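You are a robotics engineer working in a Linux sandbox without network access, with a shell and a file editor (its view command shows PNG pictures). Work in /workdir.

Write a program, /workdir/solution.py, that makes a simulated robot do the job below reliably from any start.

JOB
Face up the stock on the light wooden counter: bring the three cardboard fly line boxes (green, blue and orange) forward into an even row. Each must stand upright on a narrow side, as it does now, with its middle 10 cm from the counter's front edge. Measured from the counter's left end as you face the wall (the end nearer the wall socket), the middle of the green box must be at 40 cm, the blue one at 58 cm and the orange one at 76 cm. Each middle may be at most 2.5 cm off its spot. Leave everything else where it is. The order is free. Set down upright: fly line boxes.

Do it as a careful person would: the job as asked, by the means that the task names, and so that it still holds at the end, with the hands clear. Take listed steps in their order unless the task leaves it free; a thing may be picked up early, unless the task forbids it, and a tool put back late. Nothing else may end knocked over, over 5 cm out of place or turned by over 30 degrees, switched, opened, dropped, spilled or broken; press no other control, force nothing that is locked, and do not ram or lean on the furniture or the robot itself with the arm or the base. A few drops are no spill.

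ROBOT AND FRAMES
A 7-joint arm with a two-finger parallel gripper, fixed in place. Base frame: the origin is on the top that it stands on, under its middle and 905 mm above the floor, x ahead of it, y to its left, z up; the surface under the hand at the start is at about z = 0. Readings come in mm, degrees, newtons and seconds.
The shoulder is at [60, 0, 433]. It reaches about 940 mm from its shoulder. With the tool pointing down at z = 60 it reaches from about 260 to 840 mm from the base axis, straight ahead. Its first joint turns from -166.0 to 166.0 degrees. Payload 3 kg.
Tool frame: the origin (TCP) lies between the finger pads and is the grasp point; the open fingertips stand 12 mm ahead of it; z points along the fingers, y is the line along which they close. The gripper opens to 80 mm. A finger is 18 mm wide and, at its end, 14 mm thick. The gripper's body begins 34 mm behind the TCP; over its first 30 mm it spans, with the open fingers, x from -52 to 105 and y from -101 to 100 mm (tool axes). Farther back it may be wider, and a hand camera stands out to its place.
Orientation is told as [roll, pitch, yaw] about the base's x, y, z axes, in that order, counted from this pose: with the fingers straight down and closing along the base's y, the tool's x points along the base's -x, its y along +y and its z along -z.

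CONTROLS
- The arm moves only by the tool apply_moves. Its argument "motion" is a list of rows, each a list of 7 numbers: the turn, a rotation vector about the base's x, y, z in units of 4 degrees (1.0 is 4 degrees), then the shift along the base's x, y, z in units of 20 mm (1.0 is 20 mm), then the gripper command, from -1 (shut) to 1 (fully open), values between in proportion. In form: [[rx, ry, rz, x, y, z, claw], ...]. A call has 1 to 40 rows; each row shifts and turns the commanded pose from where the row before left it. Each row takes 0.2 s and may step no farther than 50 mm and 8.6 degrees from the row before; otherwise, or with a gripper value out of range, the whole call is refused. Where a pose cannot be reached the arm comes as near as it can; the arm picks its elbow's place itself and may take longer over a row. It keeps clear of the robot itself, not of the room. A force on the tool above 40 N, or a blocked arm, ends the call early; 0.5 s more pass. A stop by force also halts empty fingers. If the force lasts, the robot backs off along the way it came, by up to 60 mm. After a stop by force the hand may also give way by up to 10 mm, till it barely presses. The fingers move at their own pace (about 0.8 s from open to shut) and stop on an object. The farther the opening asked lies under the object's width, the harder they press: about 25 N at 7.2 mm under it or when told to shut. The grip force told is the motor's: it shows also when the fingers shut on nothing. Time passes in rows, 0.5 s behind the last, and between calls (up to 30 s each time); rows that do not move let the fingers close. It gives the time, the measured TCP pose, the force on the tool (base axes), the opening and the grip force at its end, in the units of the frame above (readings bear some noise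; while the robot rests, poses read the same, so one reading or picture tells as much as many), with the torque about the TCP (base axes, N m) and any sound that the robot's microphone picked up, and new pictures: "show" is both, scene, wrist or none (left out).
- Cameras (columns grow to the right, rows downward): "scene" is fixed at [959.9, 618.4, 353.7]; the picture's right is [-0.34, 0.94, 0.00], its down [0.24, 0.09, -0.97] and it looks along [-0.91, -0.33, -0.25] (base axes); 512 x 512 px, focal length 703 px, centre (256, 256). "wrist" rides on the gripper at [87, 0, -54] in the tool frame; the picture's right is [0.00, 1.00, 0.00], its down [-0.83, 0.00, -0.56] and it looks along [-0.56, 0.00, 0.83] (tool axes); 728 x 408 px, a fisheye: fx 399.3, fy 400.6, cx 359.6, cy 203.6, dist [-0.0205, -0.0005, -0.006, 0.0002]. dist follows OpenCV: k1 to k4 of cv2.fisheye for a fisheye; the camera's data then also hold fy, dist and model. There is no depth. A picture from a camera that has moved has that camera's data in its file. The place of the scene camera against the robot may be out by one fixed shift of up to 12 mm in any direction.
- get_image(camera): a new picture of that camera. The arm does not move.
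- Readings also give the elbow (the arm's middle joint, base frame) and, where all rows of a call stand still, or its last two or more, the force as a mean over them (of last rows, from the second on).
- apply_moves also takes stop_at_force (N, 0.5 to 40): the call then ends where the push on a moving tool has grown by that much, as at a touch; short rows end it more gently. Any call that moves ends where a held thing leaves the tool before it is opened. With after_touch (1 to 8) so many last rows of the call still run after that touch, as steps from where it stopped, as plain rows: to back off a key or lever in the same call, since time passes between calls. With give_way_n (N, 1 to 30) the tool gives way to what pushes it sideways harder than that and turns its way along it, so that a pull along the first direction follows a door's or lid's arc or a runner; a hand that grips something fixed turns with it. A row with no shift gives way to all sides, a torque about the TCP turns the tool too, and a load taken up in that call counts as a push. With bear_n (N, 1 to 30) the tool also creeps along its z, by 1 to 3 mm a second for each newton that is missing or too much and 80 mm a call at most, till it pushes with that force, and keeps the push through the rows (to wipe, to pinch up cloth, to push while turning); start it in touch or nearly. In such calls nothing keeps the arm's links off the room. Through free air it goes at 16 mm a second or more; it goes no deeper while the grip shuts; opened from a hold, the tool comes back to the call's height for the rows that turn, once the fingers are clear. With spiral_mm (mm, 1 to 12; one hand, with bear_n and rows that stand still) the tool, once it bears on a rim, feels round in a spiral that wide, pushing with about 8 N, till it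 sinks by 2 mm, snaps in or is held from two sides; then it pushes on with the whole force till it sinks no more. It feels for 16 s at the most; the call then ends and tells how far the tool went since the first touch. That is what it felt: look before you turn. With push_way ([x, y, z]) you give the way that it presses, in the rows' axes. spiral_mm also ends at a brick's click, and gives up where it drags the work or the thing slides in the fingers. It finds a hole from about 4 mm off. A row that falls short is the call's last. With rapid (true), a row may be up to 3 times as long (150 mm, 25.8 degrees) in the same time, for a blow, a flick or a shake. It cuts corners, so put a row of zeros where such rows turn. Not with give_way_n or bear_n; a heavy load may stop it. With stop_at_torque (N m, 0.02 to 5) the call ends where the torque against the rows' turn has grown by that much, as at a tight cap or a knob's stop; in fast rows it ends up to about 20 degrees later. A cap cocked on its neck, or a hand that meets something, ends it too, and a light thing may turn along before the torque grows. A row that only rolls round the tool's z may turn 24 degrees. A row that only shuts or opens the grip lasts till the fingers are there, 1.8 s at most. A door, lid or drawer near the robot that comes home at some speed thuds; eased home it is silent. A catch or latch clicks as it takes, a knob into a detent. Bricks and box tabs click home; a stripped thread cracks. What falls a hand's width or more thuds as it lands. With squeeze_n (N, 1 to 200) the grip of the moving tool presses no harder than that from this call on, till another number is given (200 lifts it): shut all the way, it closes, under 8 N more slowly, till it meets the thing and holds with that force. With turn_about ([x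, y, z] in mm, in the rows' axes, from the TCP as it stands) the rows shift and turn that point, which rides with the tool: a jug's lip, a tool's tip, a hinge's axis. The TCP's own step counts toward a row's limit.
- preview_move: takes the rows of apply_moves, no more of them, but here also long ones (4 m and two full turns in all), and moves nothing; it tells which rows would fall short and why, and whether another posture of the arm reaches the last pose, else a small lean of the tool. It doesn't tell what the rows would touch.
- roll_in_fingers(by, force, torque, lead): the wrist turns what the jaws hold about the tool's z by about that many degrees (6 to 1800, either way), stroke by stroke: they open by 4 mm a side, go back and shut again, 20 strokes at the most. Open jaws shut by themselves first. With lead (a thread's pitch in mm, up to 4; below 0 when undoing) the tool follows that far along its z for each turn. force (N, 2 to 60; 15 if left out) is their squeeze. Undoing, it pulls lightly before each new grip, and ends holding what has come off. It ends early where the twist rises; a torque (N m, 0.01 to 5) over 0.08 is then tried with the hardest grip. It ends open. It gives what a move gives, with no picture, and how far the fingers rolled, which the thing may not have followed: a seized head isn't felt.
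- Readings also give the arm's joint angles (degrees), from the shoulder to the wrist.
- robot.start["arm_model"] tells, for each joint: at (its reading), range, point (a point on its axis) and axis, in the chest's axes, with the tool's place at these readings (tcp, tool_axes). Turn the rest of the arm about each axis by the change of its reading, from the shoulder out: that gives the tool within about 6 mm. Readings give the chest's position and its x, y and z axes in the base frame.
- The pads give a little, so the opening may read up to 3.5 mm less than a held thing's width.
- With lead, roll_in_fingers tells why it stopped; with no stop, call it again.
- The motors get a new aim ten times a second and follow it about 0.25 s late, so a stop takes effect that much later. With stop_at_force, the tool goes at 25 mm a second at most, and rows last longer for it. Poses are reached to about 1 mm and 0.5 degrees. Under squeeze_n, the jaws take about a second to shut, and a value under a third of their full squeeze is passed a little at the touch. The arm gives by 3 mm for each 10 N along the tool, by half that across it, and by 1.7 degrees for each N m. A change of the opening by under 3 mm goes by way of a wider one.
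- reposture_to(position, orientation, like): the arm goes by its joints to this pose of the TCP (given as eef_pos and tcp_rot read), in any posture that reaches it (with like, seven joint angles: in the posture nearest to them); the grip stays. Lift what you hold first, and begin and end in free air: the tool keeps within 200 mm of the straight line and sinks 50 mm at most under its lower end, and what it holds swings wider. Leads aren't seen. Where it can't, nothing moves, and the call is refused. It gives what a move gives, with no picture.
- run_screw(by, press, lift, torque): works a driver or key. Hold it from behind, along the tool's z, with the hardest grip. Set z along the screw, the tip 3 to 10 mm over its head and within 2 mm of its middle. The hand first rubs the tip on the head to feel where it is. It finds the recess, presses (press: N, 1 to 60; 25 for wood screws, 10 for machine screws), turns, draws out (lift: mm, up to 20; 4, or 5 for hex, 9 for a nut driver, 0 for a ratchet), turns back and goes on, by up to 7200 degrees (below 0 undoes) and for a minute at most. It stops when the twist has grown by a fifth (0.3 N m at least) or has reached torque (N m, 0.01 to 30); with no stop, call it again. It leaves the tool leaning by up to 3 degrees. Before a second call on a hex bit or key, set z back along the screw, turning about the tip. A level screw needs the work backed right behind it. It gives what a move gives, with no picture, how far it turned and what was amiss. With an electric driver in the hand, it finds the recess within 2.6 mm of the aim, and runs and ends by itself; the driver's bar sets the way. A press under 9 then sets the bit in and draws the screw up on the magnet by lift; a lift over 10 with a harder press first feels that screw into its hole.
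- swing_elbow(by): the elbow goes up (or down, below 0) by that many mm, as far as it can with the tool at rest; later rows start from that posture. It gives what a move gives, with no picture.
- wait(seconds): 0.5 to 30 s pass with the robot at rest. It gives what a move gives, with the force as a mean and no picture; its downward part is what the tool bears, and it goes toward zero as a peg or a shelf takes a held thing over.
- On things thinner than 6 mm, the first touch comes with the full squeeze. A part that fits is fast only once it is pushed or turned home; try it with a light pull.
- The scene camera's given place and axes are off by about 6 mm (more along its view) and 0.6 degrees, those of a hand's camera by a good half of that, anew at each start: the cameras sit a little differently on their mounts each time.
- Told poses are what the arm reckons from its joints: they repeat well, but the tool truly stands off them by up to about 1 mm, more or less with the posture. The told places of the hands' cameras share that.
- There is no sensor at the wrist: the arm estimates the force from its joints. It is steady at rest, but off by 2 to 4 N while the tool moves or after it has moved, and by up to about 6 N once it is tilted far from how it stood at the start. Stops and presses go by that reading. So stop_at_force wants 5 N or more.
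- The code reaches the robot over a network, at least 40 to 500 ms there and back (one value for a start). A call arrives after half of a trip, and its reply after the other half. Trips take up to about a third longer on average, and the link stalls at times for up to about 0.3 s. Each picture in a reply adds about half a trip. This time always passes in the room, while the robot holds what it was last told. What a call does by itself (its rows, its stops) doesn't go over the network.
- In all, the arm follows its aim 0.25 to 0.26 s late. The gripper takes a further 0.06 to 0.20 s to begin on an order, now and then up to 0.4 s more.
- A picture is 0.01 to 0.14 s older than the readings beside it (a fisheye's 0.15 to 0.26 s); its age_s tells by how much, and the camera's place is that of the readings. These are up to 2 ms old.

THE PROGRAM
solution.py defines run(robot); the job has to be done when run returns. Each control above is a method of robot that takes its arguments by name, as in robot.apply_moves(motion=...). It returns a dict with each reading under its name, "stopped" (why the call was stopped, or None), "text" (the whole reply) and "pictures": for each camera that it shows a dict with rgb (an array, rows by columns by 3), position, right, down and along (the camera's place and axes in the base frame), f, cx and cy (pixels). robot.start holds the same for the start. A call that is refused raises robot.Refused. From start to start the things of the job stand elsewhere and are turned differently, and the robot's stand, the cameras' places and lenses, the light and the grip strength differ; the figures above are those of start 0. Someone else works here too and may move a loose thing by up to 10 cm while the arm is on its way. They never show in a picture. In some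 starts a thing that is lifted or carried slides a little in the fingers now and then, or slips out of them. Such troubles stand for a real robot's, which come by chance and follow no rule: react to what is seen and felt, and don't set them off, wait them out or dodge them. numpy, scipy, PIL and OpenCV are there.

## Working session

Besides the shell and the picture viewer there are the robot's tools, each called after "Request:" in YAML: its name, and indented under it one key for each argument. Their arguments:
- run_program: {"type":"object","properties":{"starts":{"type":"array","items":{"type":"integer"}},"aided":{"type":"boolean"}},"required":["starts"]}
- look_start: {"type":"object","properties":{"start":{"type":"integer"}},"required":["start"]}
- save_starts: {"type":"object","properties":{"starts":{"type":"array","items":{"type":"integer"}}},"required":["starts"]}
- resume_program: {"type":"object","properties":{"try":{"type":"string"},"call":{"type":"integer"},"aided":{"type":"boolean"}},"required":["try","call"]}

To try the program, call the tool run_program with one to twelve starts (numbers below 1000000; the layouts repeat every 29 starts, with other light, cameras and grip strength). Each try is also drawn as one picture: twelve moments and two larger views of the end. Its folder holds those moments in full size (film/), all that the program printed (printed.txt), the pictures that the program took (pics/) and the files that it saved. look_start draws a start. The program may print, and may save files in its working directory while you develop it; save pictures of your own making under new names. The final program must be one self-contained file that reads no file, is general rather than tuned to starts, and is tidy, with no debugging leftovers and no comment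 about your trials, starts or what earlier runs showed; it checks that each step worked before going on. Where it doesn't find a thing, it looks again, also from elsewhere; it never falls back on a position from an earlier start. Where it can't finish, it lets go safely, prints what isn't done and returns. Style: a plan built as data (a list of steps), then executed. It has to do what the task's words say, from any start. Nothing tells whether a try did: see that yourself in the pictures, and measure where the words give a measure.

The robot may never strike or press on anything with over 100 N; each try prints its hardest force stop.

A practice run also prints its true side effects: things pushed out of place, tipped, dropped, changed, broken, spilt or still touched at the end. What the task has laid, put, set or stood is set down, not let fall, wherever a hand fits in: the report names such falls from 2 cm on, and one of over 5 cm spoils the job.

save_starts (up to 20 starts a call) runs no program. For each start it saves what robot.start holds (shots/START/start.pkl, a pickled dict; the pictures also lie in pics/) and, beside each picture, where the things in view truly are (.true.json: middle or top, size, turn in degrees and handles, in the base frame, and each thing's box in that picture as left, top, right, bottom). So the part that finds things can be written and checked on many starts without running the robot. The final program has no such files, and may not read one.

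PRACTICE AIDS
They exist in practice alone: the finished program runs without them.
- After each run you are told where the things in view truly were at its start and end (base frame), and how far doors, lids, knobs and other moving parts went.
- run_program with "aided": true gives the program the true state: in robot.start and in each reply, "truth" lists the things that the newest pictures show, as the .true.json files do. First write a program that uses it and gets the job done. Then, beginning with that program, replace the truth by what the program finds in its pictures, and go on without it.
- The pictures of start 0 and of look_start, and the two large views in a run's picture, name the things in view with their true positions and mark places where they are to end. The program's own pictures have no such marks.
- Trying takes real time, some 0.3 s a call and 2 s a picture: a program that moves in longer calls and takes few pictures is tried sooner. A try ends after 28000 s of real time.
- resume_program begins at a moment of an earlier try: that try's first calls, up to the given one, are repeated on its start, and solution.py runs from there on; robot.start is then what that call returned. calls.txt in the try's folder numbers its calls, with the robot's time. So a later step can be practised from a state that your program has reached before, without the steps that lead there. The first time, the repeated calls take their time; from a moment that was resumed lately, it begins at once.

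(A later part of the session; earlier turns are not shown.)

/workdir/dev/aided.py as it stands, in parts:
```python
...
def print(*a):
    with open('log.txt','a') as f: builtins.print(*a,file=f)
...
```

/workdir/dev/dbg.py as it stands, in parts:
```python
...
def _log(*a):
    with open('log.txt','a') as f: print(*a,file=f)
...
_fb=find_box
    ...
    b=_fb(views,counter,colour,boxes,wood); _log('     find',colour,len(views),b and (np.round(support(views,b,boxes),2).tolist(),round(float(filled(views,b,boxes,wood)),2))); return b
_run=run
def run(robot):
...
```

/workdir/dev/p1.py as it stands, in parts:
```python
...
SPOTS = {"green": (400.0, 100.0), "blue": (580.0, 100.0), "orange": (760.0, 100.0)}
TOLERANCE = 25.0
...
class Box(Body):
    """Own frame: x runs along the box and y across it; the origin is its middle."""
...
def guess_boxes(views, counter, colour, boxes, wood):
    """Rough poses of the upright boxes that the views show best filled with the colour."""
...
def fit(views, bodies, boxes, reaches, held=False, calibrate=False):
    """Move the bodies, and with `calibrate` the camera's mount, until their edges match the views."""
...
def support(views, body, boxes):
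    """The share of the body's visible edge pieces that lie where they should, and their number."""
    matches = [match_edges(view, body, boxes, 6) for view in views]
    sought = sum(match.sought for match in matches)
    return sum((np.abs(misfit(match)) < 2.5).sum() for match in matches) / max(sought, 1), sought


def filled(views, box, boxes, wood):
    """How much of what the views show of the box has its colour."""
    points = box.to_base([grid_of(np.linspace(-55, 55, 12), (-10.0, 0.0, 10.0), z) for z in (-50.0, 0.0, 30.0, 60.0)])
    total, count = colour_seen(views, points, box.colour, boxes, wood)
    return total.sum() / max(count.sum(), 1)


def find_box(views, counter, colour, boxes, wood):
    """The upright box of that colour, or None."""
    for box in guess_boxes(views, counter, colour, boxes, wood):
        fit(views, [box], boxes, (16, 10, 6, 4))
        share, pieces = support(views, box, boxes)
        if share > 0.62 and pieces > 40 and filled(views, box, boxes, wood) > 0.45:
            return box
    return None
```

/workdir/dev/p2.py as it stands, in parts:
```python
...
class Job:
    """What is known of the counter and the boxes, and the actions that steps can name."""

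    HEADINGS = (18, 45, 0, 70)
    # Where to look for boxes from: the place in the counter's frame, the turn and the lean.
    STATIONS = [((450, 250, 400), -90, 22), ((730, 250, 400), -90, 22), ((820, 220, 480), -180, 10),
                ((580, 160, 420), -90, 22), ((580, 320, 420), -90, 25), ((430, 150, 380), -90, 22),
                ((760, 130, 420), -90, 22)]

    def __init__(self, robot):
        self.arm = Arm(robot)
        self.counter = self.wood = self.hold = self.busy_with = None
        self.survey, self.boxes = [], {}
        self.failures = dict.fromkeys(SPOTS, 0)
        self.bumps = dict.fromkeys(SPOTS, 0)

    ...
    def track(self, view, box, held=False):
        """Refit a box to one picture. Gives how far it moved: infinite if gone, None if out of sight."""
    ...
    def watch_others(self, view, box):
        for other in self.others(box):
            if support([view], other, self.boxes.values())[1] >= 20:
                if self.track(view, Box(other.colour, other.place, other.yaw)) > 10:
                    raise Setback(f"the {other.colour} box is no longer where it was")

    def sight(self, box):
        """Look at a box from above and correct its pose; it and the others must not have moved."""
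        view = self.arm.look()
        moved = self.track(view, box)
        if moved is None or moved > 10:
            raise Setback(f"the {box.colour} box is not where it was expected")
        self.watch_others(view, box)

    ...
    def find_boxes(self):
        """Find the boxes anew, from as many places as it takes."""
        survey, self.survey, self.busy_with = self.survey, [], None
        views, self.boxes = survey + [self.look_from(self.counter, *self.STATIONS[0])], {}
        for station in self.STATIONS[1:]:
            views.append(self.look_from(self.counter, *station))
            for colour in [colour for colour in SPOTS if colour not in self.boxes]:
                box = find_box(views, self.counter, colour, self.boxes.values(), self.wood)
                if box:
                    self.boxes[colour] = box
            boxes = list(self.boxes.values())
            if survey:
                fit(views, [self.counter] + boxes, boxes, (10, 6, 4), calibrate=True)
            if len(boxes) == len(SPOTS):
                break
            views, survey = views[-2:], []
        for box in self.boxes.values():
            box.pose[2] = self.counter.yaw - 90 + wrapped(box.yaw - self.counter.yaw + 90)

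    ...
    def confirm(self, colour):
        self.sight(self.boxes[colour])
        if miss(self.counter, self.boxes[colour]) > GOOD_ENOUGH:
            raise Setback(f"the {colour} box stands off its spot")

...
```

```bash
cd /workdir; ls runs/008_start6; grep -v "other" runs/008_start6/log.txt | cut -c1-140 | sed -n '3,200p' | grep -v -E "^(lift|find_counter)" | tail -n 62; echo; grep -A30 "approach \['orange" runs/008_start21/log.txt | grep -v "^ " | cut -c1-140 | head -7;  grep -A30 "approach \['orange" runs/008_start14/log.txt | grep -v "^     " | cut -c1-160 | head -16
```

```text
calls.txt
film
film.png
log.txt
pics
printed.txt
shots.pkl
solution.py
     find orange 3 ([0.87, 134.0], 0.47)
find_boxes [] 56.0 [274.3, 146.5, 480.5] 80.1 [43, -49, -6, 152, -5, 88, -5]
    {'green': [459.5, 501.2, 135.4], 'blue': [446.1, 241.5, 135.4], 'orange': [393.8, 217.8, 135.1]} [696.3 882.6 225.1] [ 1.   1.  -5.6  0.
     track 14 orange own 0.4 [ 0.91 46.  ] 0.78
approach ['orange'] 60.0 [393.8, 217.7, 204.0] 80.1 [66, 4, -31, 156, 6, 21, -106]
     track 15 orange own 2.5 [ 0.65 17.  ] 1.0
     track 16 orange held None [0.5 4. ] 1.0
grasp ['orange', [20.0, 56.0, 13.0]] 70.3 [352.3, 258.6, 104.5] 34.3 [55, 24, -6, 152, 34, 5, -120]
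     track 17 orange held None [0. 4.] 0.97
carry [[284.3, 326.8, 135.1], False] 74.6 [244.6, 367.2, 119.0] 34.3 [82, 23, -12, 150, 31, 9, -95]
carry [[231.2, 273.4, 135.1], True] 76.6 [192.2, 311.8, 119.1] 34.3 [79, 18, -3, 161, 36, 1, -95]
set_down [] 80.2 [192.1, 312.3, 118.8] 61.4 [78, 18, -2, 161, 36, 1, -95]
withdraw [] 83.1 [192.1, 311.9, 205.3] 61.4 [98, -5, -34, 167, -10, 17, -61]
     track 18 orange own 10.6 [ 0.92 13.  ] 1.0
  !! Setback('the orange box is not where it was expected') None
confirm ['orange'] 83.1 [192.1, 311.9, 205.3] 61.4 [98, -5, -34, 167, -10, 17, -61]
set_down [] 83.1 [192.1, 311.9, 205.3] 61.4 [98, -5, -34, 167, -10, 17, -61]
withdraw [] 83.1 [192.1, 311.9, 205.3] 61.4 [98, -5, -34, 167, -10, 17, -61]
     find green 2 ([1.0, 83.0], 0.91)
     find blue 2 ([0.69, 106.0], 0.68)
     find orange 2 ([0.74, 103.0], 0.54)
find_boxes [] 88.8 [358.8, 187.7, 399.9] 80.1 [80, -41, -36, 155, -48, 72, -62]
    {'green': [459.6, 501.1, 135.2], 'blue': [447.3, 242.1, 135.5], 'orange': [240.1, 263.6, 136.0]} [696.3 882.6 225.1] [ 1.   1.  -5.6  0.
     track 21 blue own 1.3 [ 1. 47.] 1.0
approach ['blue'] 92.0 [447.3, 242.8, 204.7] 80.1 [88, 18, -52, 144, 30, 28, -125]
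     track 22 blue own 0.3 [ 0.92 49.  ] 1.0
     track 23 blue held 1.6 [ 0.96 26.  ] 1.0
grasp ['blue', [20.0, 0.0, 13.0]] 101.7 [445.7, 242.7, 104.2] 34.6 [70, 34, -29, 138, 53, 20, -141]
     track 24 blue held 1.0 [ 0.88 26.  ] 1.0
carry [[323.1, 365.7, 135.5], False] 106.2 [322.4, 365.3, 119.0] 34.6 [91, 29, -28, 141, 48, 18, -116]
carry [[358.1, 401.0, 135.1], True] 108.0 [358.3, 401.0, 118.9] 34.3 [90, 35, -31, 132, 46, 24, -115]
set_down [] 111.8 [358.9, 402.0, 103.7] 61.4 [88, 37, -29, 130, 47, 23, -115]
withdraw [] 114.8 [358.8, 401.2, 204.6] 61.4 [100, 22, -44, 136, 30, 32, -104]
     track 25 blue own 1.3 [ 1. 46.] 1.0
confirm ['blue'] 114.8 [358.8, 401.2, 204.6] 61.4 [100, 22, -44, 136, 30, 32, -104]
     track 26 green own 0.4 [ 1. 46.] 1.0
approach ['green'] 116.6 [459.3, 501.2, 205.4] 80.1 [86, 41, -38, 105, 34, 46, -105]
     track 27 green own 0.4 [ 0.94 49.  ] 1.0
     track 28 green held 1.0 [ 1. 26.] 1.0
grasp ['green', [20.0, 0.0, 13.0]] 126.3 [460.5, 501.4, 104.1] 34.3 [81, 52, -31, 101, 40, 38, -108]
carry [[485.1, 528.6, 135.1], True] 129.2 [484.9, 529.0, 119.8] 34.3 [79, 55, -32, 92, 38, 44, -106]
set_down [] 132.9 [484.9, 530.0, 104.1] 61.4 [78, 57, -30, 91, 38, 44, -106]
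withdraw [] 135.9 [484.8, 529.7, 204.9] 61.4 [81, 46, -36, 95, 33, 51, -103]
     track 29 green own 0.7 [ 0.94 47.  ] 1.0
confirm ['green'] 135.9 [484.8, 529.7, 204.9] 61.4 [81, 46, -36, 95, 33, 51, -103]
     track 30 orange own 0.5 [ 0.93 41.  ] 0.94
approach ['orange'] 138.8 [248.5, 277.0, 204.7] 80.1 [106, -8, -56, 167, -22, 18, -65]
     track 31 orange own 0.7 [ 0.84 49.  ] 0.99
     track 32 orange held 2.1 [ 0.92 26.  ] 1.0
grasp ['orange', [20.0, 0.0, 13.0]] 149.4 [239.0, 264.3, 104.2] 34.3 [83, 23, -11, 156, 78, 4, -142]
carry [[231.2, 273.4, 135.1], True] 152.3 [231.1, 273.4, 119.9] 34.3 [89, 19, -16, 160, 66, 5, -127]
set_down [] 156.0 [231.3, 273.2, 119.4] 61.4 [89, 19, -16, 160, 66, 5, -127]
withdraw [] 158.9 [238.1, 283.8, 205.0] 61.4 [112, -9, -61, 167, -23, 19, -62]
     track 33 orange own 0.8 [ 0.95 40.  ] 0.93
confirm ['orange'] 158.9 [238.1, 283.8, 205.0] 61.4 [112, -9, -61, 167, -23, 19, -62]
set_down [] 158.9 [238.1, 283.8, 205.0] 61.4 [112, -9, -61, 167, -23, 19, -62]
withdraw [] 158.9 [238.1, 283.8, 205.0] 61.4 [112, -9, -61, 167, -23, 19, -62]
     find green 2 ([0.85, 99.0], 0.84)
     find blue 2 ([0.86, 86.0], 0.58)
     find orange 2 ([0.87, 99.0], 0.72)
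find_boxes [] 164.4 [359.0, 189.5, 399.7] 80.1 [91, -46, -44, 154, -53, 78, -58]
    {'green': [483.6, 529.2, 135.4], 'blue': [358.2, 400.1, 135.6], 'orange': [229.7, 270.1, 135.1]} [696.3 882.6 225.1] [ 1.   1.  -5.6  0.

approach ['orange'] 49.8 [346.8, 173.9, 204.9] 79.9 [-7, -6, 42, 167, 14, 18, -114]
grasp ['orange', [20.0, 0.0, 13.0]] 62.5 [291.4, 140.9, 105.1] 34.6 [-65, -40, 125, 162, 103, 33, -172]
lift [15.0] 64.5 [291.3, 140.8, 119.6] 34.6 [-62, -36, 122, 164, 98, 30, -169]
carry [[195.1, 236.8, 135.0], False] 67.1 [195.2, 237.4, 120.3] 34.6 [-45, -28, 130, 163, 94, 21, -141]
carry [[234.5, 276.3, 135.0], True] 69.0 [234.9, 275.9, 119.7] 34.6 [-50, -32, 128, 156, 86, 25, -138]
set_down [] 72.3 [234.4, 276.3, 104.5] 61.6 [-53, -36, 131, 155, 91, 26, -141]
withdraw [] 75.4 [238.8, 283.9, 205.1] 61.6 [-16, -24, 88, 163, 56, 30, -116]
approach ['orange'] 69.1 [377.4, -106.5, 205.4] 80.1 [-59, -6, 44, 168, 15, 18, -120]
grasp ['orange', [20.0, 0.0, 13.0]] 79.6 [355.9, -99.3, 105.8] 34.5 [-32, 21, -2, 160, -66, -1, -58]
lift [15.0] 80.9 [356.5, -99.6, 120.7] 34.5 [-36, 17, 3, 162, -62, 1, -62]
carry [[358.9, 26.9, 90.4], True] 83.3 [358.4, 26.9, 121.3] 34.2 [-14, 17, 3, 163, -66, 1, -36]
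set_down [] 86.8 [359.1, 27.1, 120.9] 61.5 [-13, 17, 3, 163, -66, 1, -35]
withdraw [] 89.8 [393.6, 30.0, 205.4] 61.5 [-40, -7, 50, 167, 17, 18, -96]
confirm ['orange'] 89.8 [393.6, 30.0, 205.4] 61.5 [-40, -7, 50, 167, 17, 18, -96]
set_down [] 89.8 [393.6, 30.0, 205.4] 61.5 [-40, -7, 50, 167, 17, 18, -96]
withdraw [] 89.8 [393.6, 30.0, 205.4] 61.5 [-40, -7, 50, 167, 17, 18, -96]
find_counter [] 89.8 [393.6, 30.0, 205.4] 61.5 [-40, -7, 50, 167, 17, 18, -96]
find_boxes [] 95.1 [390.0, -122.5, 399.7] 80.1 [-44, -42, 33, 161, 1, 50, -108]
    {'green': [717.3, 33.3, 90.7], 'blue': [536.6, 30.5, 90.2], 'orange': [354.2, 17.5, 91.7]} [1118.1  132.5  180.4] [ 2.6 -1.6 -9.8 -0.1  0.2 -0.2]
approach ['orange'] 97.9 [394.3, 20.2, 205.7] 80.1 [-34, -6, 42, 167, 14, 18, -98]
grasp ['orange', [20.0, 0.0, 13.0]] 109.9 [355.0, 18.2, 104.8] 34.5 [-2, 22, -10, 159, -82, -4, -21]
lift [15.0] 111.2 [355.2, 18.9, 119.8] 34.5 [-12, 17, -1, 163, -68, 0, -36]
carry [[358.9, 26.9, 90.4], True] 112.2 [359.1, 26.7, 119.6] 34.5 [-10, 17, -1, 163, -68, 0, -33]
```

```bash
cd /workdir; python3 - <<'E'
s=open('dev/p1.py').read()
s=s[:s.index('def find_box(')]+'''def contradicts(view, box, boxes):
    """Whether a picture shows that a box is not where it is thought to be."""
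    probe = Box(box.colour, box.place, box.yaw)
    if support([view], probe, boxes)[1] < 20:
        return False
    fit([view], [probe], boxes, (12, 6, 4))
    return support([view], probe, boxes)[0] < 0.5 or np.linalg.norm(probe.place - box.place) > 10


def find_upright_boxes(views, counter, wood):
    """The boxes that the views show standing upright, by colour."""
    boxes = []
    for colour in SPOTS:
        guesses = list(guess_boxes(views, counter, colour, boxes, wood))
        for box in guesses:
            fit(views, [box], boxes, (16, 10, 6, 4))
        boxes.append(max(guesses, key=lambda box: support(views, box, boxes)[0] + 0.3 * filled(views, box, boxes, wood)))
    found = {}
    for box in boxes:
        share, pieces = support(views, box, boxes)
        if share > 0.65 and pieces > 40 and filled(views, box, boxes, wood) > 0.3:
            found[box.colour] = box
    return found
'''
open('dev/p1.py','w').write(s)
s=open('dev/p2.py').read()
s=s.replace('''            if support([view], other, self.boxes.values())[1] >= 20:
                if self.track(view, Box(other.colour, other.place, other.yaw)) > 10:
                    raise''','''            if contradicts(view, other, self.boxes.values()):
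                raise''')
a=s.index("            for colour in [colour for colour in SPOTS if"); b=s.index("            if survey:")
s=s[:a]+'''            known = {**self.boxes, **find_upright_boxes(views, self.counter, self.wood)}.values()
            boxes = [box for box in known if not contradicts(views[-1], box, known)]
            self.boxes = {box.colour: box for box in boxes}
'''+s[b:]
s=s.replace("((730, 250, 400), -90, 22), ((820, 220, 480), -180, 10)","((680, 250, 400), -90, 22), ((740, 220, 500), -180, 15)").replace("((760, 130, 420), -90, 22)","((690, 130, 420), -90, 22)")
s=s.replace('''    def sight(self, box):''','''    def sight(self, box, leeway=10):''').replace("if moved is None or moved > 10:","if moved is None or moved > leeway:")
s=s.replace("        self.sight(self.boxes[colour])\n","        self.sight(self.boxes[colour], TOLERANCE)\n")
open('dev/p2.py','w').write(s)
s=open('dev/dbg.py').read()
a=s.index('_fb=');b=s.index('_run=run')
s=s[:a]+'''_fb=find_upright_boxes
def find_upright_boxes(views,counter,wood):
    B=_fb(views,counter,wood); _log('     find',len(_shots)-1,len(views),{k:(np.round(support(views,b,B.values()),2).tolist(),round(float(filled(views,b,B.values(),wood)),2)) for k,b in B.items()}); return B
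_co=contradicts
def contradicts(view,box,boxes):
    r=_co(view,box,boxes)
    if r: _log('     contradicts',len(_shots)-1,box.colour,support([view],box,boxes))
    return r
_calls=[]
class _Spy:
    def __init__(s,r): s._r=r
    def __getattr__(s,n):
        f=getattr(s._r,n)
        if n not in('apply_moves','reposture_to','swing_elbow'): return f
        def g(**k):
            r=f(**k); _calls.append((n,k,{a:b for a,b in r.items() if a!='pictures'}))
            if n!='apply_moves' or 'out of reach' in r['text'] or 'sound' in r['text'] or (r['stopped'] and 'as was asked' not in r['stopped']): _log('  ??',n,r['stopped'],[l for l in r['text'].split('\\n') if 'reach' in l or 'sound' in l])
            return r
        return g
_run=run
def run(robot):
    try: _run(_Spy(robot))
    finally: pickle.dump(_shots,open('shots.pkl','wb')); pickle.dump(_calls,open('calls.pkl','wb'))
'''
open('dev/dbg.py','w').write(s)
E
cat dev/p1.py dev/p2.py dev/dbg.py > solution.py; python3 -c "import solution"
cat > dev/summ.py <<'E'
import sys,glob,pickle,re,numpy as np
for d in sorted(glob.glob(f'runs/{sys.argv[1]}_*')):
    C=pickle.load(open(d+'/calls.pkl','rb')); J=np.array([c[2]['joint angles'] for c in C]); E=np.array([c[2]['elbow'] for c in C]); q=np.radians(J)
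    U=np.stack([60+316*np.sin(q[:,1])*np.cos(q[:,0]),316*np.sin(q[:,1])*np.sin(q[:,0])],1)
    L=open(d+'/log.txt').read()
    sup=[float(x) for x in re.findall(r"\(\[([\d.]+),",L)]; tr=[float(x) for x in re.findall(r"own \S+ \[ *([\d.]+)",L)]
    print(d[9:],'pole %.0f'%min(np.hypot(*(E[:,:2]-(-222,137)).T).min(),np.hypot(*(U-(-222,137)).T).min()),'elbz %.0f'%E[:,2].min(),'j3 %.0f j5 %.0f j6 %.0f'%(abs(J[:,2]).max(),abs(J[:,4]).max(),J[:,5].min()),'F %.0f'%max(np.linalg.norm(c[2]['force']) for c in C),'find',min(sup),'track',min(tr,default=0),'nfind',L.count('     find'),L.count('find_boxes'),[l.strip()[:110] for l in L.split('\n') if '??' in l or 'contra' in l])
E
```

```text
(no output)
```

Request:
run_program:
  starts: [8,11,12,13,16,17,18,20,23,24,25,50]

```text
start 8: the program ran to its end; ended at 93 s after 69 calls; force stops 0; side effects: none; picture: runs/009_start8/film.png
truly, at the start (base frame, mm): WF 5 fly line box middle [371.0, 236.0, 63.0], turned 135.0 degrees; WF 6 fly line box middle [527.0, 388.0, 63.0], turned 135.0 degrees; WF 7 fly line box middle [627.0, 545.0, 63.0], turned 135.0 degrees; streamer fly middle [453.0, 164.0, 5.0], turned -119.0 degrees; streamer fly middle [464.0, 125.0, 5.0], turned -131.0 degrees; felt dauber middle [696.0, 399.0, 27.0], turned 135.0 degrees; streamer fly middle [475.0, 85.0, 5.0], turned -143.0 degrees; notched rod rest middle [696.0, 201.0, 58.0], turned 135.0 degrees; ferrule wax tin middle [731.0, 307.0, 8.0], turned -135.0 degrees; streamer fly middle [485.0, 46.0, 5.0], turned -155.0 degrees
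truly, at the end (base frame, mm): WF 5 fly line box middle [270.0, 312.0, 63.0], turned 135.0 degrees; rigging counter top [396.0, 170.0, 0.0], turned 135.0 degrees; WF 6 fly line box middle [398.0, 438.0, 63.0], turned 135.0 degrees; WF 7 fly line box middle [525.0, 566.0, 63.0], turned 135.0 degrees; streamer fly middle [453.0, 164.0, 5.0], turned -119.0 degrees; streamer fly middle [464.0, 125.0, 5.0], turned -131.0 degrees; streamer fly middle [475.0, 85.0, 5.0], turned -143.0 degrees
truly, parts that move: first chuck thumbscrew turns from 0 (shut) to 3600 (open) degrees: 0 at the start, 0 to 0 on the way, 0 at the end; third chuck thumbscrew turns from 0 (shut) to 3600 (open) degrees: -0 at the start, -0 to -0 on the way, -0 at the end; third thumbscrew shank slides from 0 (shut) to 10 (open) mm: -0 at the start, -0 to -0 on the way, -0 at the end; turner chuck turns from 0 (shut) to 360 (open) degrees: 0 at the start, 0 to 0 on the way, 0 at the end; rod turner switch slides from 0 (shut) to 16 (open) mm: -0 at the start, -0 to -0 on the way, -0 at the end; second chuck thumbscrew turns from 0 (shut) to 3600 (open) degrees: -0 at the start, -0 to -0 on the way, -0 at the end
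Done: the green box stands 1 mm from its spot.
Done: the blue box stands 0 mm from its spot.
Done: the orange box stands 1 mm from its spot.

start 11: the program ran to its end; ended at 130 s after 90 calls; force stops 0; side effects: none; picture: runs/009_start11/film.png
truly, at the start (base frame, mm): WF 5 fly line box middle [392.0, 317.0, 63.0], turned 135.0 degrees; WF 6 fly line box middle [519.0, 351.0, 63.0], turned 135.0 degrees; WF 7 fly line box middle [490.0, 600.0, 63.0], turned 135.0 degrees
truly, at the end (base frame, mm): WF 5 fly line box middle [268.0, 380.0, 63.0], turned 135.0 degrees; rigging counter top [396.0, 240.0, 0.0], turned 135.0 degrees; WF 6 fly line box middle [395.0, 507.0, 63.0], turned 135.0 degrees; WF 7 fly line box middle [523.0, 636.0, 63.0], turned 135.0 degrees; streamer fly middle [413.0, 195.0, 5.0], turned -119.0 degrees; streamer fly middle [424.0, 156.0, 5.0], turned -131.0 degrees; notched rod rest middle [656.0, 232.0, 58.0], turned 135.0 degrees
truly, parts that move: spray bottle trigger turns from 0 (shut) to 20 (open) degrees: -0 at the start, -0 to -0 on the way, -0 at the end; first chuck thumbscrew turns from 0 (shut) to 3600 (open) degrees: 0 at the start, 0 to 0 on the way, 0 at the end; third chuck thumbscrew turns from 0 (shut) to 3600 (open) degrees: -0 at the start, -0 to -0 on the way, -0 at the end; turner chuck turns from 0 (shut) to 360 (open) degrees: 0 at the start, 0 to 0 on the way, 0 at the end
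Setback: the orange box slid in the fingers.
Done: the green box stands 1 mm from its spot.
Done: the blue box stands 2 mm from its spot.
Done: the orange box stands 2 mm from its spot.

start 12: the program ran to its end; ended at 90 s after 69 calls; force stops 0; side effects: none; picture: runs/009_start12/film.png
truly, at the start (base frame, mm): WF 5 fly line box middle [332.0, 196.0, 63.0], turned 135.0 degrees; rigging counter top [396.0, 170.0, 0.0], turned 135.0 degrees; WF 6 fly line box middle [538.0, 358.0, 63.0], turned 135.0 degrees; WF 7 fly line box middle [569.0, 470.0, 63.0], turned 135.0 degrees; notched rod rest middle [662.0, 167.0, 58.0], turned 135.0 degrees; streamer fly middle [419.0, 130.0, 5.0], turned -119.0 degrees; streamer fly middle [430.0, 91.0, 5.0], turned -131.0 degrees; felt dauber middle [662.0, 365.0, 27.0], turned 135.0 degrees; ferrule wax tin middle [697.0, 273.0, 8.0], turned -135.0 degrees; streamer fly middle [441.0, 51.0, 5.0], turned -143.0 degrees; tippet spool middle [636.0, 59.0, 6.0], turned -104.0 degrees; streamer fly middle [452.0, 12.0, 5.0], turned -155.0 degrees; tippet spool middle [585.0, 3.0, 6.0], turned -121.0 degrees; tippet spool middle [535.0, -53.0, 6.0], turned -138.0 degrees; rod turner plug middle [897.0, 206.0, 175.0], turned -135.0 degrees; tippet spool middle [485.0, -109.0, 6.0], turned -155.0 degrees
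truly, at the end (base frame, mm): WF 5 fly line box middle [267.0, 309.0, 63.0], turned 135.0 degrees; rigging counter top [396.0, 170.0, 0.0], turned 135.0 degrees; WF 6 fly line box middle [395.0, 437.0, 63.0], turned 135.0 degrees; WF 7 fly line box middle [522.0, 563.0, 63.0], turned 135.0 degrees; streamer fly middle [419.0, 130.0, 5.0], turned -119.0 degrees; streamer fly middle [430.0, 91.0, 5.0], turned -131.0 degrees; notched rod rest middle [662.0, 167.0, 58.0], turned 135.0 degrees; streamer fly middle [441.0, 51.0, 5.0], turned -143.0 degrees
truly, parts that move: first chuck thumbscrew turns from 0 (shut) to 3600 (open) degrees: 0 at the start, 0 to 0 on the way, 0 at the end; third chuck thumbscrew turns from 0 (shut) to 3600 (open) degrees: -0 at the start, -0 to -0 on the way, -0 at the end; third thumbscrew shank slides from 0 (shut) to 10 (open) mm: -0 at the start, -0 to -0 on the way, -0 at the end; turner chuck turns from 0 (shut) to 360 (open) degrees: 0 at the start, 0 to 0 on the way, 0 at the end; second chuck thumbscrew turns from 0 (shut) to 3600 (open) degrees: -0 at the start, -0 to -0 on the way, -0 at the end; rod turner switch slides from 0 (shut) to 16 (open) mm: -0 at the start, -0 to -0 on the way, -0 at the end
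Done: the green box stands 1 mm from its spot.
Done: the blue box stands 1 mm from its spot.
Done: the orange box stands 1 mm from its spot.

start 13: the program ran to its end; ended at 105 s after 67 calls; force stops 0; side effects: none; picture: runs/009_start13/film.png
truly, at the start (base frame, mm): WF 5 fly line box middle [318.0, 222.0, 63.0], turned 135.0 degrees; rigging counter top [361.0, 205.0, 0.0], turned 135.0 degrees; WF 6 fly line box middle [481.0, 354.0, 63.0], turned 135.0 degrees; WF 7 fly line box middle [596.0, 520.0, 63.0], turned 135.0 degrees; felt dauber middle [567.0, 341.0, 27.0], turned 135.0 degrees; notched rod rest middle [567.0, 143.0, 58.0], turned 135.0 degrees; ferrule wax tin middle [602.0, 249.0, 8.0], turned -135.0 degrees; streamer fly middle [324.0, 106.0, 5.0], turned -119.0 degrees; streamer fly middle [335.0, 67.0, 5.0], turned -131.0 degrees; streamer fly middle [346.0, 27.0, 5.0], turned -143.0 degrees; tippet spool middle [541.0, 35.0, 6.0], turned -104.0 degrees; streamer fly middle [357.0, -12.0, 5.0], turned -155.0 degrees; tippet spool middle [491.0, -21.0, 6.0], turned -121.0 degrees; tippet spool middle [441.0, -77.0, 6.0], turned -138.0 degrees; rod turner plug middle [861.0, 242.0, 175.0], turned -135.0 degrees
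truly, at the end (base frame, mm): WF 5 fly line box middle [235.0, 345.0, 63.0], turned 135.0 degrees; rigging counter top [361.0, 205.0, 0.0], turned 135.0 degrees; WF 6 fly line box middle [362.0, 473.0, 63.0], turned 135.0 degrees; WF 7 fly line box middle [488.0, 600.0, 63.0], turned 135.0 degrees; felt dauber middle [567.0, 341.0, 27.0], turned 135.0 degrees; notched rod rest middle [567.0, 143.0, 58.0], turned 135.0 degrees; ferrule wax tin middle [602.0, 249.0, 8.0], turned -135.0 degrees; streamer fly middle [324.0, 106.0, 5.0], turned -119.0 degrees
truly, parts that move: first chuck thumbscrew turns from 0 (shut) to 3600 (open) degrees: 0 at the start, 0 to 0 on the way, 0 at the end; third chuck thumbscrew turns from 0 (shut) to 3600 (open) degrees: -0 at the start, -0 to -0 on the way, -0 at the end; turner chuck turns from 0 (shut) to 360 (open) degrees: 0 at the start, 0 to 0 on the way, 0 at the end; third thumbscrew shank slides from 0 (shut) to 10 (open) mm: -0 at the start, -0 to -0 on the way, -0 at the end; second chuck thumbscrew turns from 0 (shut) to 3600 (open) degrees: -0 at the start, -0 to -0 on the way, -0 at the end; rod turner switch slides from 0 (shut) to 16 (open) mm: -0 at the start, -0 to -0 on the way, -0 at the end; spray bottle trigger turns from 0 (shut) to 20 (open) degrees: -0 at the start, -0 to -0 on the way, -0 at the end
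Done: the green box stands 1 mm from its spot.
Done: the blue box stands 0 mm from its spot.
Done: the orange box stands 1 mm from its spot.

start 16: the program ran to its end; ended at 100 s after 67 calls; force stops 0; side effects: none; picture: runs/009_start16/film.png
truly, at the start (base frame, mm): WF 5 fly line box middle [384.0, 265.0, 63.0], turned 135.0 degrees; WF 6 fly line box middle [528.0, 351.0, 63.0], turned 135.0 degrees; WF 7 fly line box middle [594.0, 573.0, 63.0], turned 135.0 degrees; streamer fly middle [443.0, 154.0, 5.0], turned -119.0 degrees; streamer fly middle [454.0, 115.0, 5.0], turned -131.0 degrees; streamer fly middle [465.0, 75.0, 5.0], turned -143.0 degrees
truly, at the end (base frame, mm): WF 5 fly line box middle [305.0, 346.0, 63.0], turned 135.0 degrees; rigging counter top [431.0, 205.0, 0.0], turned 135.0 degrees; WF 6 fly line box middle [431.0, 473.0, 63.0], turned 135.0 degrees; WF 7 fly line box middle [559.0, 600.0, 63.0], turned 135.0 degrees; streamer fly middle [443.0, 154.0, 5.0], turned -119.0 degrees; streamer fly middle [454.0, 115.0, 5.0], turned -131.0 degrees; notched rod rest middle [686.0, 191.0, 58.0], turned 135.0 degrees; felt dauber middle [686.0, 389.0, 27.0], turned 135.0 degrees
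truly, parts that move: spray bottle trigger turns from 0 (shut) to 20 (open) degrees: -0 at the start, -0 to -0 on the way, -0 at the end; first chuck thumbscrew turns from 0 (shut) to 3600 (open) degrees: 0 at the start, 0 to 0 on the way, 0 at the end; third chuck thumbscrew turns from 0 (shut) to 3600 (open) degrees: -0 at the start, -0 to -0 on the way, -0 at the end; turner chuck turns from 0 (shut) to 360 (open) degrees: 0 at the start, 0 to 0 on the way, 0 at the end
Done: the green box stands 0 mm from its spot.
Done: the blue box stands 1 mm from its spot.
Done: the orange box stands 1 mm from its spot.

start 17: the program ran to its end; ended at 98 s after 69 calls; force stops 0; side effects: none; picture: runs/009_start17/film.png
truly, at the start (base frame, mm): WF 5 fly line box middle [452.0, 230.0, 63.0], turned 135.0 degrees; WF 6 fly line box middle [503.0, 276.0, 63.0], turned 135.0 degrees; WF 7 fly line box middle [588.0, 495.0, 63.0], turned 135.0 degrees
truly, at the end (base frame, mm): WF 5 fly line box middle [271.0, 311.0, 63.0], turned 136.0 degrees; rigging counter top [396.0, 170.0, 0.0], turned 135.0 degrees; WF 6 fly line box middle [397.0, 437.0, 63.0], turned 135.0 degrees; WF 7 fly line box middle [525.0, 566.0, 63.0], turned 135.0 degrees; streamer fly middle [404.0, 115.0, 5.0], turned -119.0 degrees; streamer fly middle [415.0, 76.0, 5.0], turned -131.0 degrees; notched rod rest middle [647.0, 152.0, 58.0], turned 135.0 degrees; felt dauber middle [647.0, 350.0, 27.0], turned 135.0 degrees
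truly, parts that move: first chuck thumbscrew turns from 0 (shut) to 3600 (open) degrees: 0 at the start, 0 to 0 on the way, 0 at the end; third chuck thumbscrew turns from 0 (shut) to 3600 (open) degrees: -0 at the start, -0 to -0 on the way, -0 at the end; turner chuck turns from 0 (shut) to 360 (open) degrees: 0 at the start, 0 to 0 on the way, 0 at the end
Done: the green box stands 3 mm from its spot.
Done: the blue box stands 0 mm from its spot.
Done: the orange box stands 1 mm from its spot.

start 18: the program ran to its end; ended at 176 s after 112 calls; force stops 0; side effects: none; picture: runs/009_start18/film.png
truly, at the start (base frame, mm): WF 5 fly line box middle [332.0, 260.0, 63.0], turned 135.0 degrees; rigging counter top [396.0, 240.0, 0.0], turned 135.0 degrees; WF 6 fly line box middle [491.0, 356.0, 63.0], turned 135.0 degrees; WF 7 fly line box middle [559.0, 562.0, 63.0], turned 135.0 degrees; streamer fly middle [415.0, 197.0, 5.0], turned -119.0 degrees; streamer fly middle [426.0, 158.0, 5.0], turned -131.0 degrees; felt dauber middle [658.0, 432.0, 27.0], turned 135.0 degrees; streamer fly middle [448.0, 79.0, 5.0], turned -155.0 degrees; notched rod rest middle [658.0, 234.0, 58.0], turned 135.0 degrees; ferrule wax tin middle [694.0, 340.0, 8.0], turned -135.0 degrees
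truly, at the end (base frame, mm): WF 5 fly line box middle [270.0, 380.0, 63.0], turned 135.0 degrees; rigging counter top [396.0, 240.0, 0.0], turned 135.0 degrees; WF 6 fly line box middle [396.0, 507.0, 63.0], turned 135.0 degrees; WF 7 fly line box middle [523.0, 635.0, 63.0], turned 135.0 degrees; streamer fly middle [415.0, 197.0, 5.0], turned -119.0 degrees; streamer fly middle [426.0, 158.0, 5.0], turned -131.0 degrees; notched rod rest middle [658.0, 234.0, 58.0], turned 135.0 degrees; streamer fly middle [437.0, 119.0, 5.0], turned -143.0 degrees
truly, parts that move: spray bottle trigger turns from 0 (shut) to 20 (open) degrees: -0 at the start, -0 to -0 on the way, -0 at the end; first chuck thumbscrew turns from 0 (shut) to 3600 (open) degrees: 0 at the start, 0 to 0 on the way, 0 at the end; third chuck thumbscrew turns from 0 (shut) to 3600 (open) degrees: -0 at the start, -0 to -0 on the way, -0 at the end; turner chuck turns from 0 (shut) to 360 (open) degrees: 0 at the start, 0 to 0 on the way, 0 at the end
Setback: the blue box slid in the fingers.
Setback: the blue box slid in the fingers.
Done: the green box stands 1 mm from its spot.
Done: the blue box stands 1 mm from its spot.
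Done: the orange box stands 1 mm from its spot.

start 20: the program ran to its end; ended at 104 s after 67 calls; force stops 0; side effects: none; picture: runs/009_start20/film.png
truly, at the start (base frame, mm): WF 5 fly line box middle [312.0, 247.0, 63.0], turned 135.0 degrees; rigging counter top [361.0, 205.0, 0.0], turned 135.0 degrees; WF 6 fly line box middle [489.0, 360.0, 63.0], turned 135.0 degrees; WF 7 fly line box middle [575.0, 531.0, 63.0], turned 135.0 degrees; streamer fly middle [434.0, 116.0, 5.0], turned -143.0 degrees; streamer fly middle [445.0, 77.0, 5.0], turned -155.0 degrees; streamer fly middle [423.0, 155.0, 5.0], turned -131.0 degrees; streamer fly middle [413.0, 194.0, 5.0], turned -119.0 degrees; tippet spool middle [529.0, 11.0, 6.0], turned -138.0 degrees; tippet spool middle [579.0, 67.0, 6.0], turned -121.0 degrees; tippet spool middle [479.0, -45.0, 6.0], turned -155.0 degrees; tippet spool middle [629.0, 123.0, 6.0], turned -104.0 degrees; notched rod rest middle [655.0, 231.0, 58.0], turned 135.0 degrees; ferrule wax tin middle [691.0, 337.0, 8.0], turned -135.0 degrees; spray bottle trigger middle [231.0, -219.0, 225.0], turned to -0.0 degrees (shut 0.0, open 20.0); rod turner plug middle [861.0, 242.0, 175.0], turned -135.0 degrees
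truly, at the end (base frame, mm): WF 5 fly line box middle [233.0, 346.0, 63.0], turned 135.0 degrees; rigging counter top [361.0, 205.0, 0.0], turned 135.0 degrees; WF 6 fly line box middle [362.0, 474.0, 63.0], turned 135.0 degrees; WF 7 fly line box middle [488.0, 601.0, 63.0], turned 135.0 degrees; streamer fly middle [413.0, 194.0, 5.0], turned -119.0 degrees; streamer fly middle [423.0, 155.0, 5.0], turned -131.0 degrees; streamer fly middle [434.0, 116.0, 5.0], turned -143.0 degrees
truly, parts that move: spray bottle trigger turns from 0 (shut) to 20 (open) degrees: -0 at the start, -0 to -0 on the way, -0 at the end; first chuck thumbscrew turns from 0 (shut) to 3600 (open) degrees: 0 at the start, 0 to 0 on the way, 0 at the end; third chuck thumbscrew turns from 0 (shut) to 3600 (open) degrees: -0 at the start, -0 to -0 on the way, -0 at the end; turner chuck turns from 0 (shut) to 360 (open) degrees: 0 at the start, 0 to 0 on the way, 0 at the end; third thumbscrew shank slides from 0 (shut) to 10 (open) mm: -0 at the start, -0 to -0 on the way, -0 at the end; second chuck thumbscrew turns from 0 (shut) to 3600 (open) degrees: -0 at the start, -0 to -0 on the way, -0 at the end; rod turner switch slides from 0 (shut) to 16 (open) mm: -0 at the start, -0 to -0 on the way, -0 at the end
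Done: the green box stands 2 mm from its spot.
Done: the blue box stands 2 mm from its spot.
Done: the orange box stands 2 mm from its spot.

start 23: the program ran to its end; ended at 120 s after 90 calls; force stops 0; side effects: none; picture: runs/009_start23/film.png
truly, at the start (base frame, mm): WF 5 fly line box middle [372.0, 245.0, 63.0], turned 135.0 degrees; rigging counter top [396.0, 170.0, 0.0], turned 135.0 degrees; WF 6 fly line box middle [530.0, 323.0, 63.0], turned 135.0 degrees; WF 7 fly line box middle [665.0, 498.0, 63.0], turned 135.0 degrees; streamer fly middle [440.0, 151.0, 5.0], turned -119.0 degrees; streamer fly middle [451.0, 112.0, 5.0], turned -131.0 degrees; streamer fly middle [462.0, 73.0, 5.0], turned -143.0 degrees
truly, at the end (base frame, mm): WF 5 fly line box middle [268.0, 310.0, 63.0], turned 135.0 degrees; rigging counter top [396.0, 170.0, 0.0], turned 135.0 degrees; WF 6 fly line box middle [395.0, 436.0, 63.0], turned 135.0 degrees; WF 7 fly line box middle [522.0, 564.0, 63.0], turned 135.0 degrees; streamer fly middle [440.0, 151.0, 5.0], turned -119.0 degrees; streamer fly middle [451.0, 112.0, 5.0], turned -131.0 degrees; streamer fly middle [462.0, 73.0, 5.0], turned -143.0 degrees
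truly, parts that move: first chuck thumbscrew turns from 0 (shut) to 3600 (open) degrees: 0 at the start, 0 to 0 on the way, 0 at the end; third chuck thumbscrew turns from 0 (shut) to 3600 (open) degrees: -0 at the start, -0 to -0 on the way, -0 at the end; turner chuck turns from 0 (shut) to 360 (open) degrees: 0 at the start, 0 to 0 on the way, 0 at the end; rod turner switch slides from 0 (shut) to 16 (open) mm: -0 at the start, -0 to -0 on the way, -0 at the end
Setback: the blue box slid in the fingers.
Done: the green box stands 1 mm from its spot.
Done: the blue box stands 2 mm from its spot.
Done: the orange box stands 2 mm from its spot.

start 24: the program ran to its end; ended at 90 s after 67 calls; force stops 0; side effects: none; picture: runs/009_start24/film.png
truly, at the start (base frame, mm): WF 5 fly line box middle [341.0, -107.0, 63.0], turned 90.0 degrees; WF 6 fly line box middle [544.0, -118.0, 63.0], turned 90.0 degrees; WF 7 fly line box middle [660.0, 27.0, 63.0], turned 90.0 degrees; streamer fly middle [332.0, -204.0, 5.0], turned -164.0 degrees; felt dauber middle [670.0, -210.0, 27.0], turned 90.0 degrees; streamer fly middle [312.0, -240.0, 5.0], turned -176.0 degrees; notched rod rest middle [530.0, -350.0, 58.0], turned 90.0 degrees; ferrule wax tin middle [630.0, -300.0, 8.0], turned -180.0 degrees; streamer fly middle [292.0, -275.0, 5.0], turned 172.0 degrees
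truly, at the end (base frame, mm): WF 5 fly line box middle [356.0, 24.0, 63.0], turned 90.0 degrees; rigging counter top [350.0, -160.0, 0.0], turned 90.0 degrees; WF 6 fly line box middle [536.0, 25.0, 63.0], turned 90.0 degrees; WF 7 fly line box middle [717.0, 27.0, 63.0], turned 90.0 degrees
truly, parts that move: first chuck thumbscrew turns from 0 (shut) to 3600 (open) degrees: 0 at the start, 0 to 0 on the way, 0 at the end; third chuck thumbscrew turns from 0 (shut) to 3600 (open) degrees: -0 at the start, -0 to -0 on the way, -0 at the end; turner chuck turns from 0 (shut) to 360 (open) degrees: 0 at the start, 0 to 0 on the way, 0 at the end; third thumbscrew shank slides from 0 (shut) to 10 (open) mm: -0 at the start, -0 to -0 on the way, -0 at the end
Done: the green box stands 2 mm from its spot.
Done: the blue box stands 4 mm from its spot.
Done: the orange box stands 4 mm from its spot.

start 25: the program ran to its end; ended at 112 s after 65 calls; force stops 0; side effects: none; picture: runs/009_start25/film.png
truly, at the start (base frame, mm): WF 5 fly line box middle [351.0, 223.0, 63.0], turned 135.0 degrees; rigging counter top [396.0, 170.0, 0.0], turned 135.0 degrees; WF 6 fly line box middle [562.0, 383.0, 63.0], turned 135.0 degrees; WF 7 fly line box middle [598.0, 500.0, 63.0], turned 135.0 degrees; streamer fly middle [429.0, 140.0, 5.0], turned -119.0 degrees; notched rod rest middle [672.0, 177.0, 58.0], turned 135.0 degrees; streamer fly middle [440.0, 101.0, 5.0], turned -131.0 degrees; felt dauber middle [672.0, 375.0, 27.0], turned 135.0 degrees; streamer fly middle [451.0, 62.0, 5.0], turned -143.0 degrees; ferrule wax tin middle [708.0, 284.0, 8.0], turned -135.0 degrees; streamer fly middle [462.0, 23.0, 5.0], turned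 -155.0 degrees; tippet spool middle [646.0, 69.0, 6.0], turned -104.0 degrees; tippet spool middle [596.0, 13.0, 6.0], turned -121.0 degrees; rod turner plug middle [897.0, 206.0, 175.0], turned -135.0 degrees; tippet spool middle [546.0, -42.0, 6.0], turned -138.0 degrees
truly, at the end (base frame, mm): WF 5 fly line box middle [268.0, 308.0, 63.0], turned 135.0 degrees; rigging counter top [396.0, 170.0, 0.0], turned 135.0 degrees; WF 6 fly line box middle [395.0, 435.0, 63.0], turned 135.0 degrees; WF 7 fly line box middle [522.0, 563.0, 63.0], turned 135.0 degrees; streamer fly middle [429.0, 140.0, 5.0], turned -119.0 degrees; streamer fly middle [440.0, 101.0, 5.0], turned -131.0 degrees; streamer fly middle [451.0, 62.0, 5.0], turned -143.0 degrees; notched rod rest middle [672.0, 177.0, 58.0], turned 135.0 degrees
truly, parts that move: first chuck thumbscrew turns from 0 (shut) to 3600 (open) degrees: 0 at the start, 0 to 0 on the way, 0 at the end; third chuck thumbscrew turns from 0 (shut) to 3600 (open) degrees: -0 at the start, -0 to -0 on the way, -0 at the end; third thumbscrew shank slides from 0 (shut) to 10 (open) mm: -0 at the start, -0 to -0 on the way, -0 at the end; turner chuck turns from 0 (shut) to 360 (open) degrees: 0 at the start, 0 to 0 on the way, 0 at the end; second chuck thumbscrew turns from 0 (shut) to 3600 (open) degrees: -0 at the start, -0 to -0 on the way, -0 at the end; rod turner switch slides from 0 (shut) to 16 (open) mm: -0 at the start, -0 to -0 on the way, -0 at the end
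Done: the green box stands 1 mm from its spot.
Done: the blue box stands 1 mm from its spot.
Done: the orange box stands 1 mm from its spot.

start 50: the program ran to its end; ended at 119 s after 69 calls; force stops 0; side effects: none; picture: runs/009_start50/film.png
truly, at the start (base frame, mm): WF 5 fly line box middle [292.0, 139.0, 63.0], turned 135.0 degrees; rigging counter top [361.0, 134.0, 0.0], turned 135.0 degrees; WF 6 fly line box middle [433.0, 230.0, 63.0], turned 135.0 degrees; WF 7 fly line box middle [551.0, 504.0, 63.0], turned 135.0 degrees; notched rod rest middle [603.0, 108.0, 58.0], turned 135.0 degrees; felt dauber middle [603.0, 306.0, 27.0], turned 135.0 degrees; streamer fly middle [360.0, 71.0, 5.0], turned -119.0 degrees; streamer fly middle [371.0, 32.0, 5.0], turned -131.0 degrees; ferrule wax tin middle [639.0, 214.0, 8.0], turned -135.0 degrees; streamer fly middle [382.0, -7.0, 5.0], turned -143.0 degrees; tippet spool middle [577.0, 0.0, 6.0], turned -104.0 degrees; streamer fly middle [393.0, -47.0, 5.0], turned -155.0 degrees; tippet spool middle [527.0, -56.0, 6.0], turned -121.0 degrees
truly, at the end (base frame, mm): WF 5 fly line box middle [234.0, 270.0, 63.0], turned 135.0 degrees; rigging counter top [361.0, 134.0, 0.0], turned 135.0 degrees; WF 6 fly line box middle [359.0, 400.0, 63.0], turned 135.0 degrees; WF 7 fly line box middle [487.0, 528.0, 63.0], turned 135.0 degrees; streamer fly middle [360.0, 71.0, 5.0], turned -119.0 degrees; notched rod rest middle [603.0, 108.0, 58.0], turned 135.0 degrees; streamer fly middle [371.0, 32.0, 5.0], turned -131.0 degrees; felt dauber middle [603.0, 306.0, 27.0], turned 135.0 degrees
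truly, parts that move: first chuck thumbscrew turns from 0 (shut) to 3600 (open) degrees: 0 at the start, 0 to 0 on the way, 0 at the end; third chuck thumbscrew turns from 0 (shut) to 3600 (open) degrees: -0 at the start, -0 to -0 on the way, -0 at the end; third thumbscrew shank slides from 0 (shut) to 10 (open) mm: -0 at the start, -0 to -0 on the way, -0 at the end; turner chuck turns from 0 (shut) to 360 (open) degrees: 0 at the start, 0 to 0 on the way, 0 at the end; rod turner switch slides from 0 (shut) to 16 (open) mm: -0 at the start, -0 to -0 on the way, -0 at the end; second chuck thumbscrew turns from 0 (shut) to 3600 (open) degrees: -0 at the start, -0 to -0 on the way, -0 at the end
Done: the green box stands 4 mm from its spot.
Done: the blue box stands 3 mm from its spot.
Done: the orange box stands 2 mm from its spot.
```

```bash
cd /workdir; python3 dev/summ.py 009
```

```text
start11 pole 259 elbz 431 j3 71 j5 49 j6 13 F 3 find 0.69 track 0.94 nfind 5 3 ['contradicts 4 green (np.float64(0.4482758620689655), np.int64(29))']
start12 pole 242 elbz 526 j3 16 j5 29 j6 -3 F 3 find 0.8 track 0.94 nfind 2 2 []
start13 pole 270 elbz 502 j3 13 j5 27 j6 -2 F 3 find 0.77 track 0.93 nfind 2 2 []
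start16 pole 297 elbz 452 j3 20 j5 28 j6 6 F 3 find 0.68 track 0.93 nfind 3 2 []
start17 pole 290 elbz 523 j3 26 j5 31 j6 1 F 3 find 0.78 track 0.94 nfind 3 2 []
start18 pole 301 elbz 436 j3 21 j5 28 j6 1 F 4 find 0.73 track 0.98 nfind 5 4 []
start20 pole 224 elbz 505 j3 32 j5 37 j6 0 F 3 find 0.77 track 0.94 nfind 2 2 []
start23 pole 299 elbz 452 j3 23 j5 34 j6 1 F 3 find 0.71 track 0.93 nfind 4 3 []
start24 pole 199 elbz 586 j3 35 j5 44 j6 -8 F 5 find 0.71 track 0.8 nfind 3 2 []
start25 pole 249 elbz 521 j3 16 j5 28 j6 1 F 4 find 0.81 track 0.96 nfind 2 2 []
start50 pole 92 elbz 550 j3 134 j5 102 j6 9 F 4 find 0.68 track 0.94 nfind 2 2 []
start8 pole 278 elbz 433 j3 14 j5 28 j6 2 F 5 find 0.75 track 0.92 nfind 2 2 []
```

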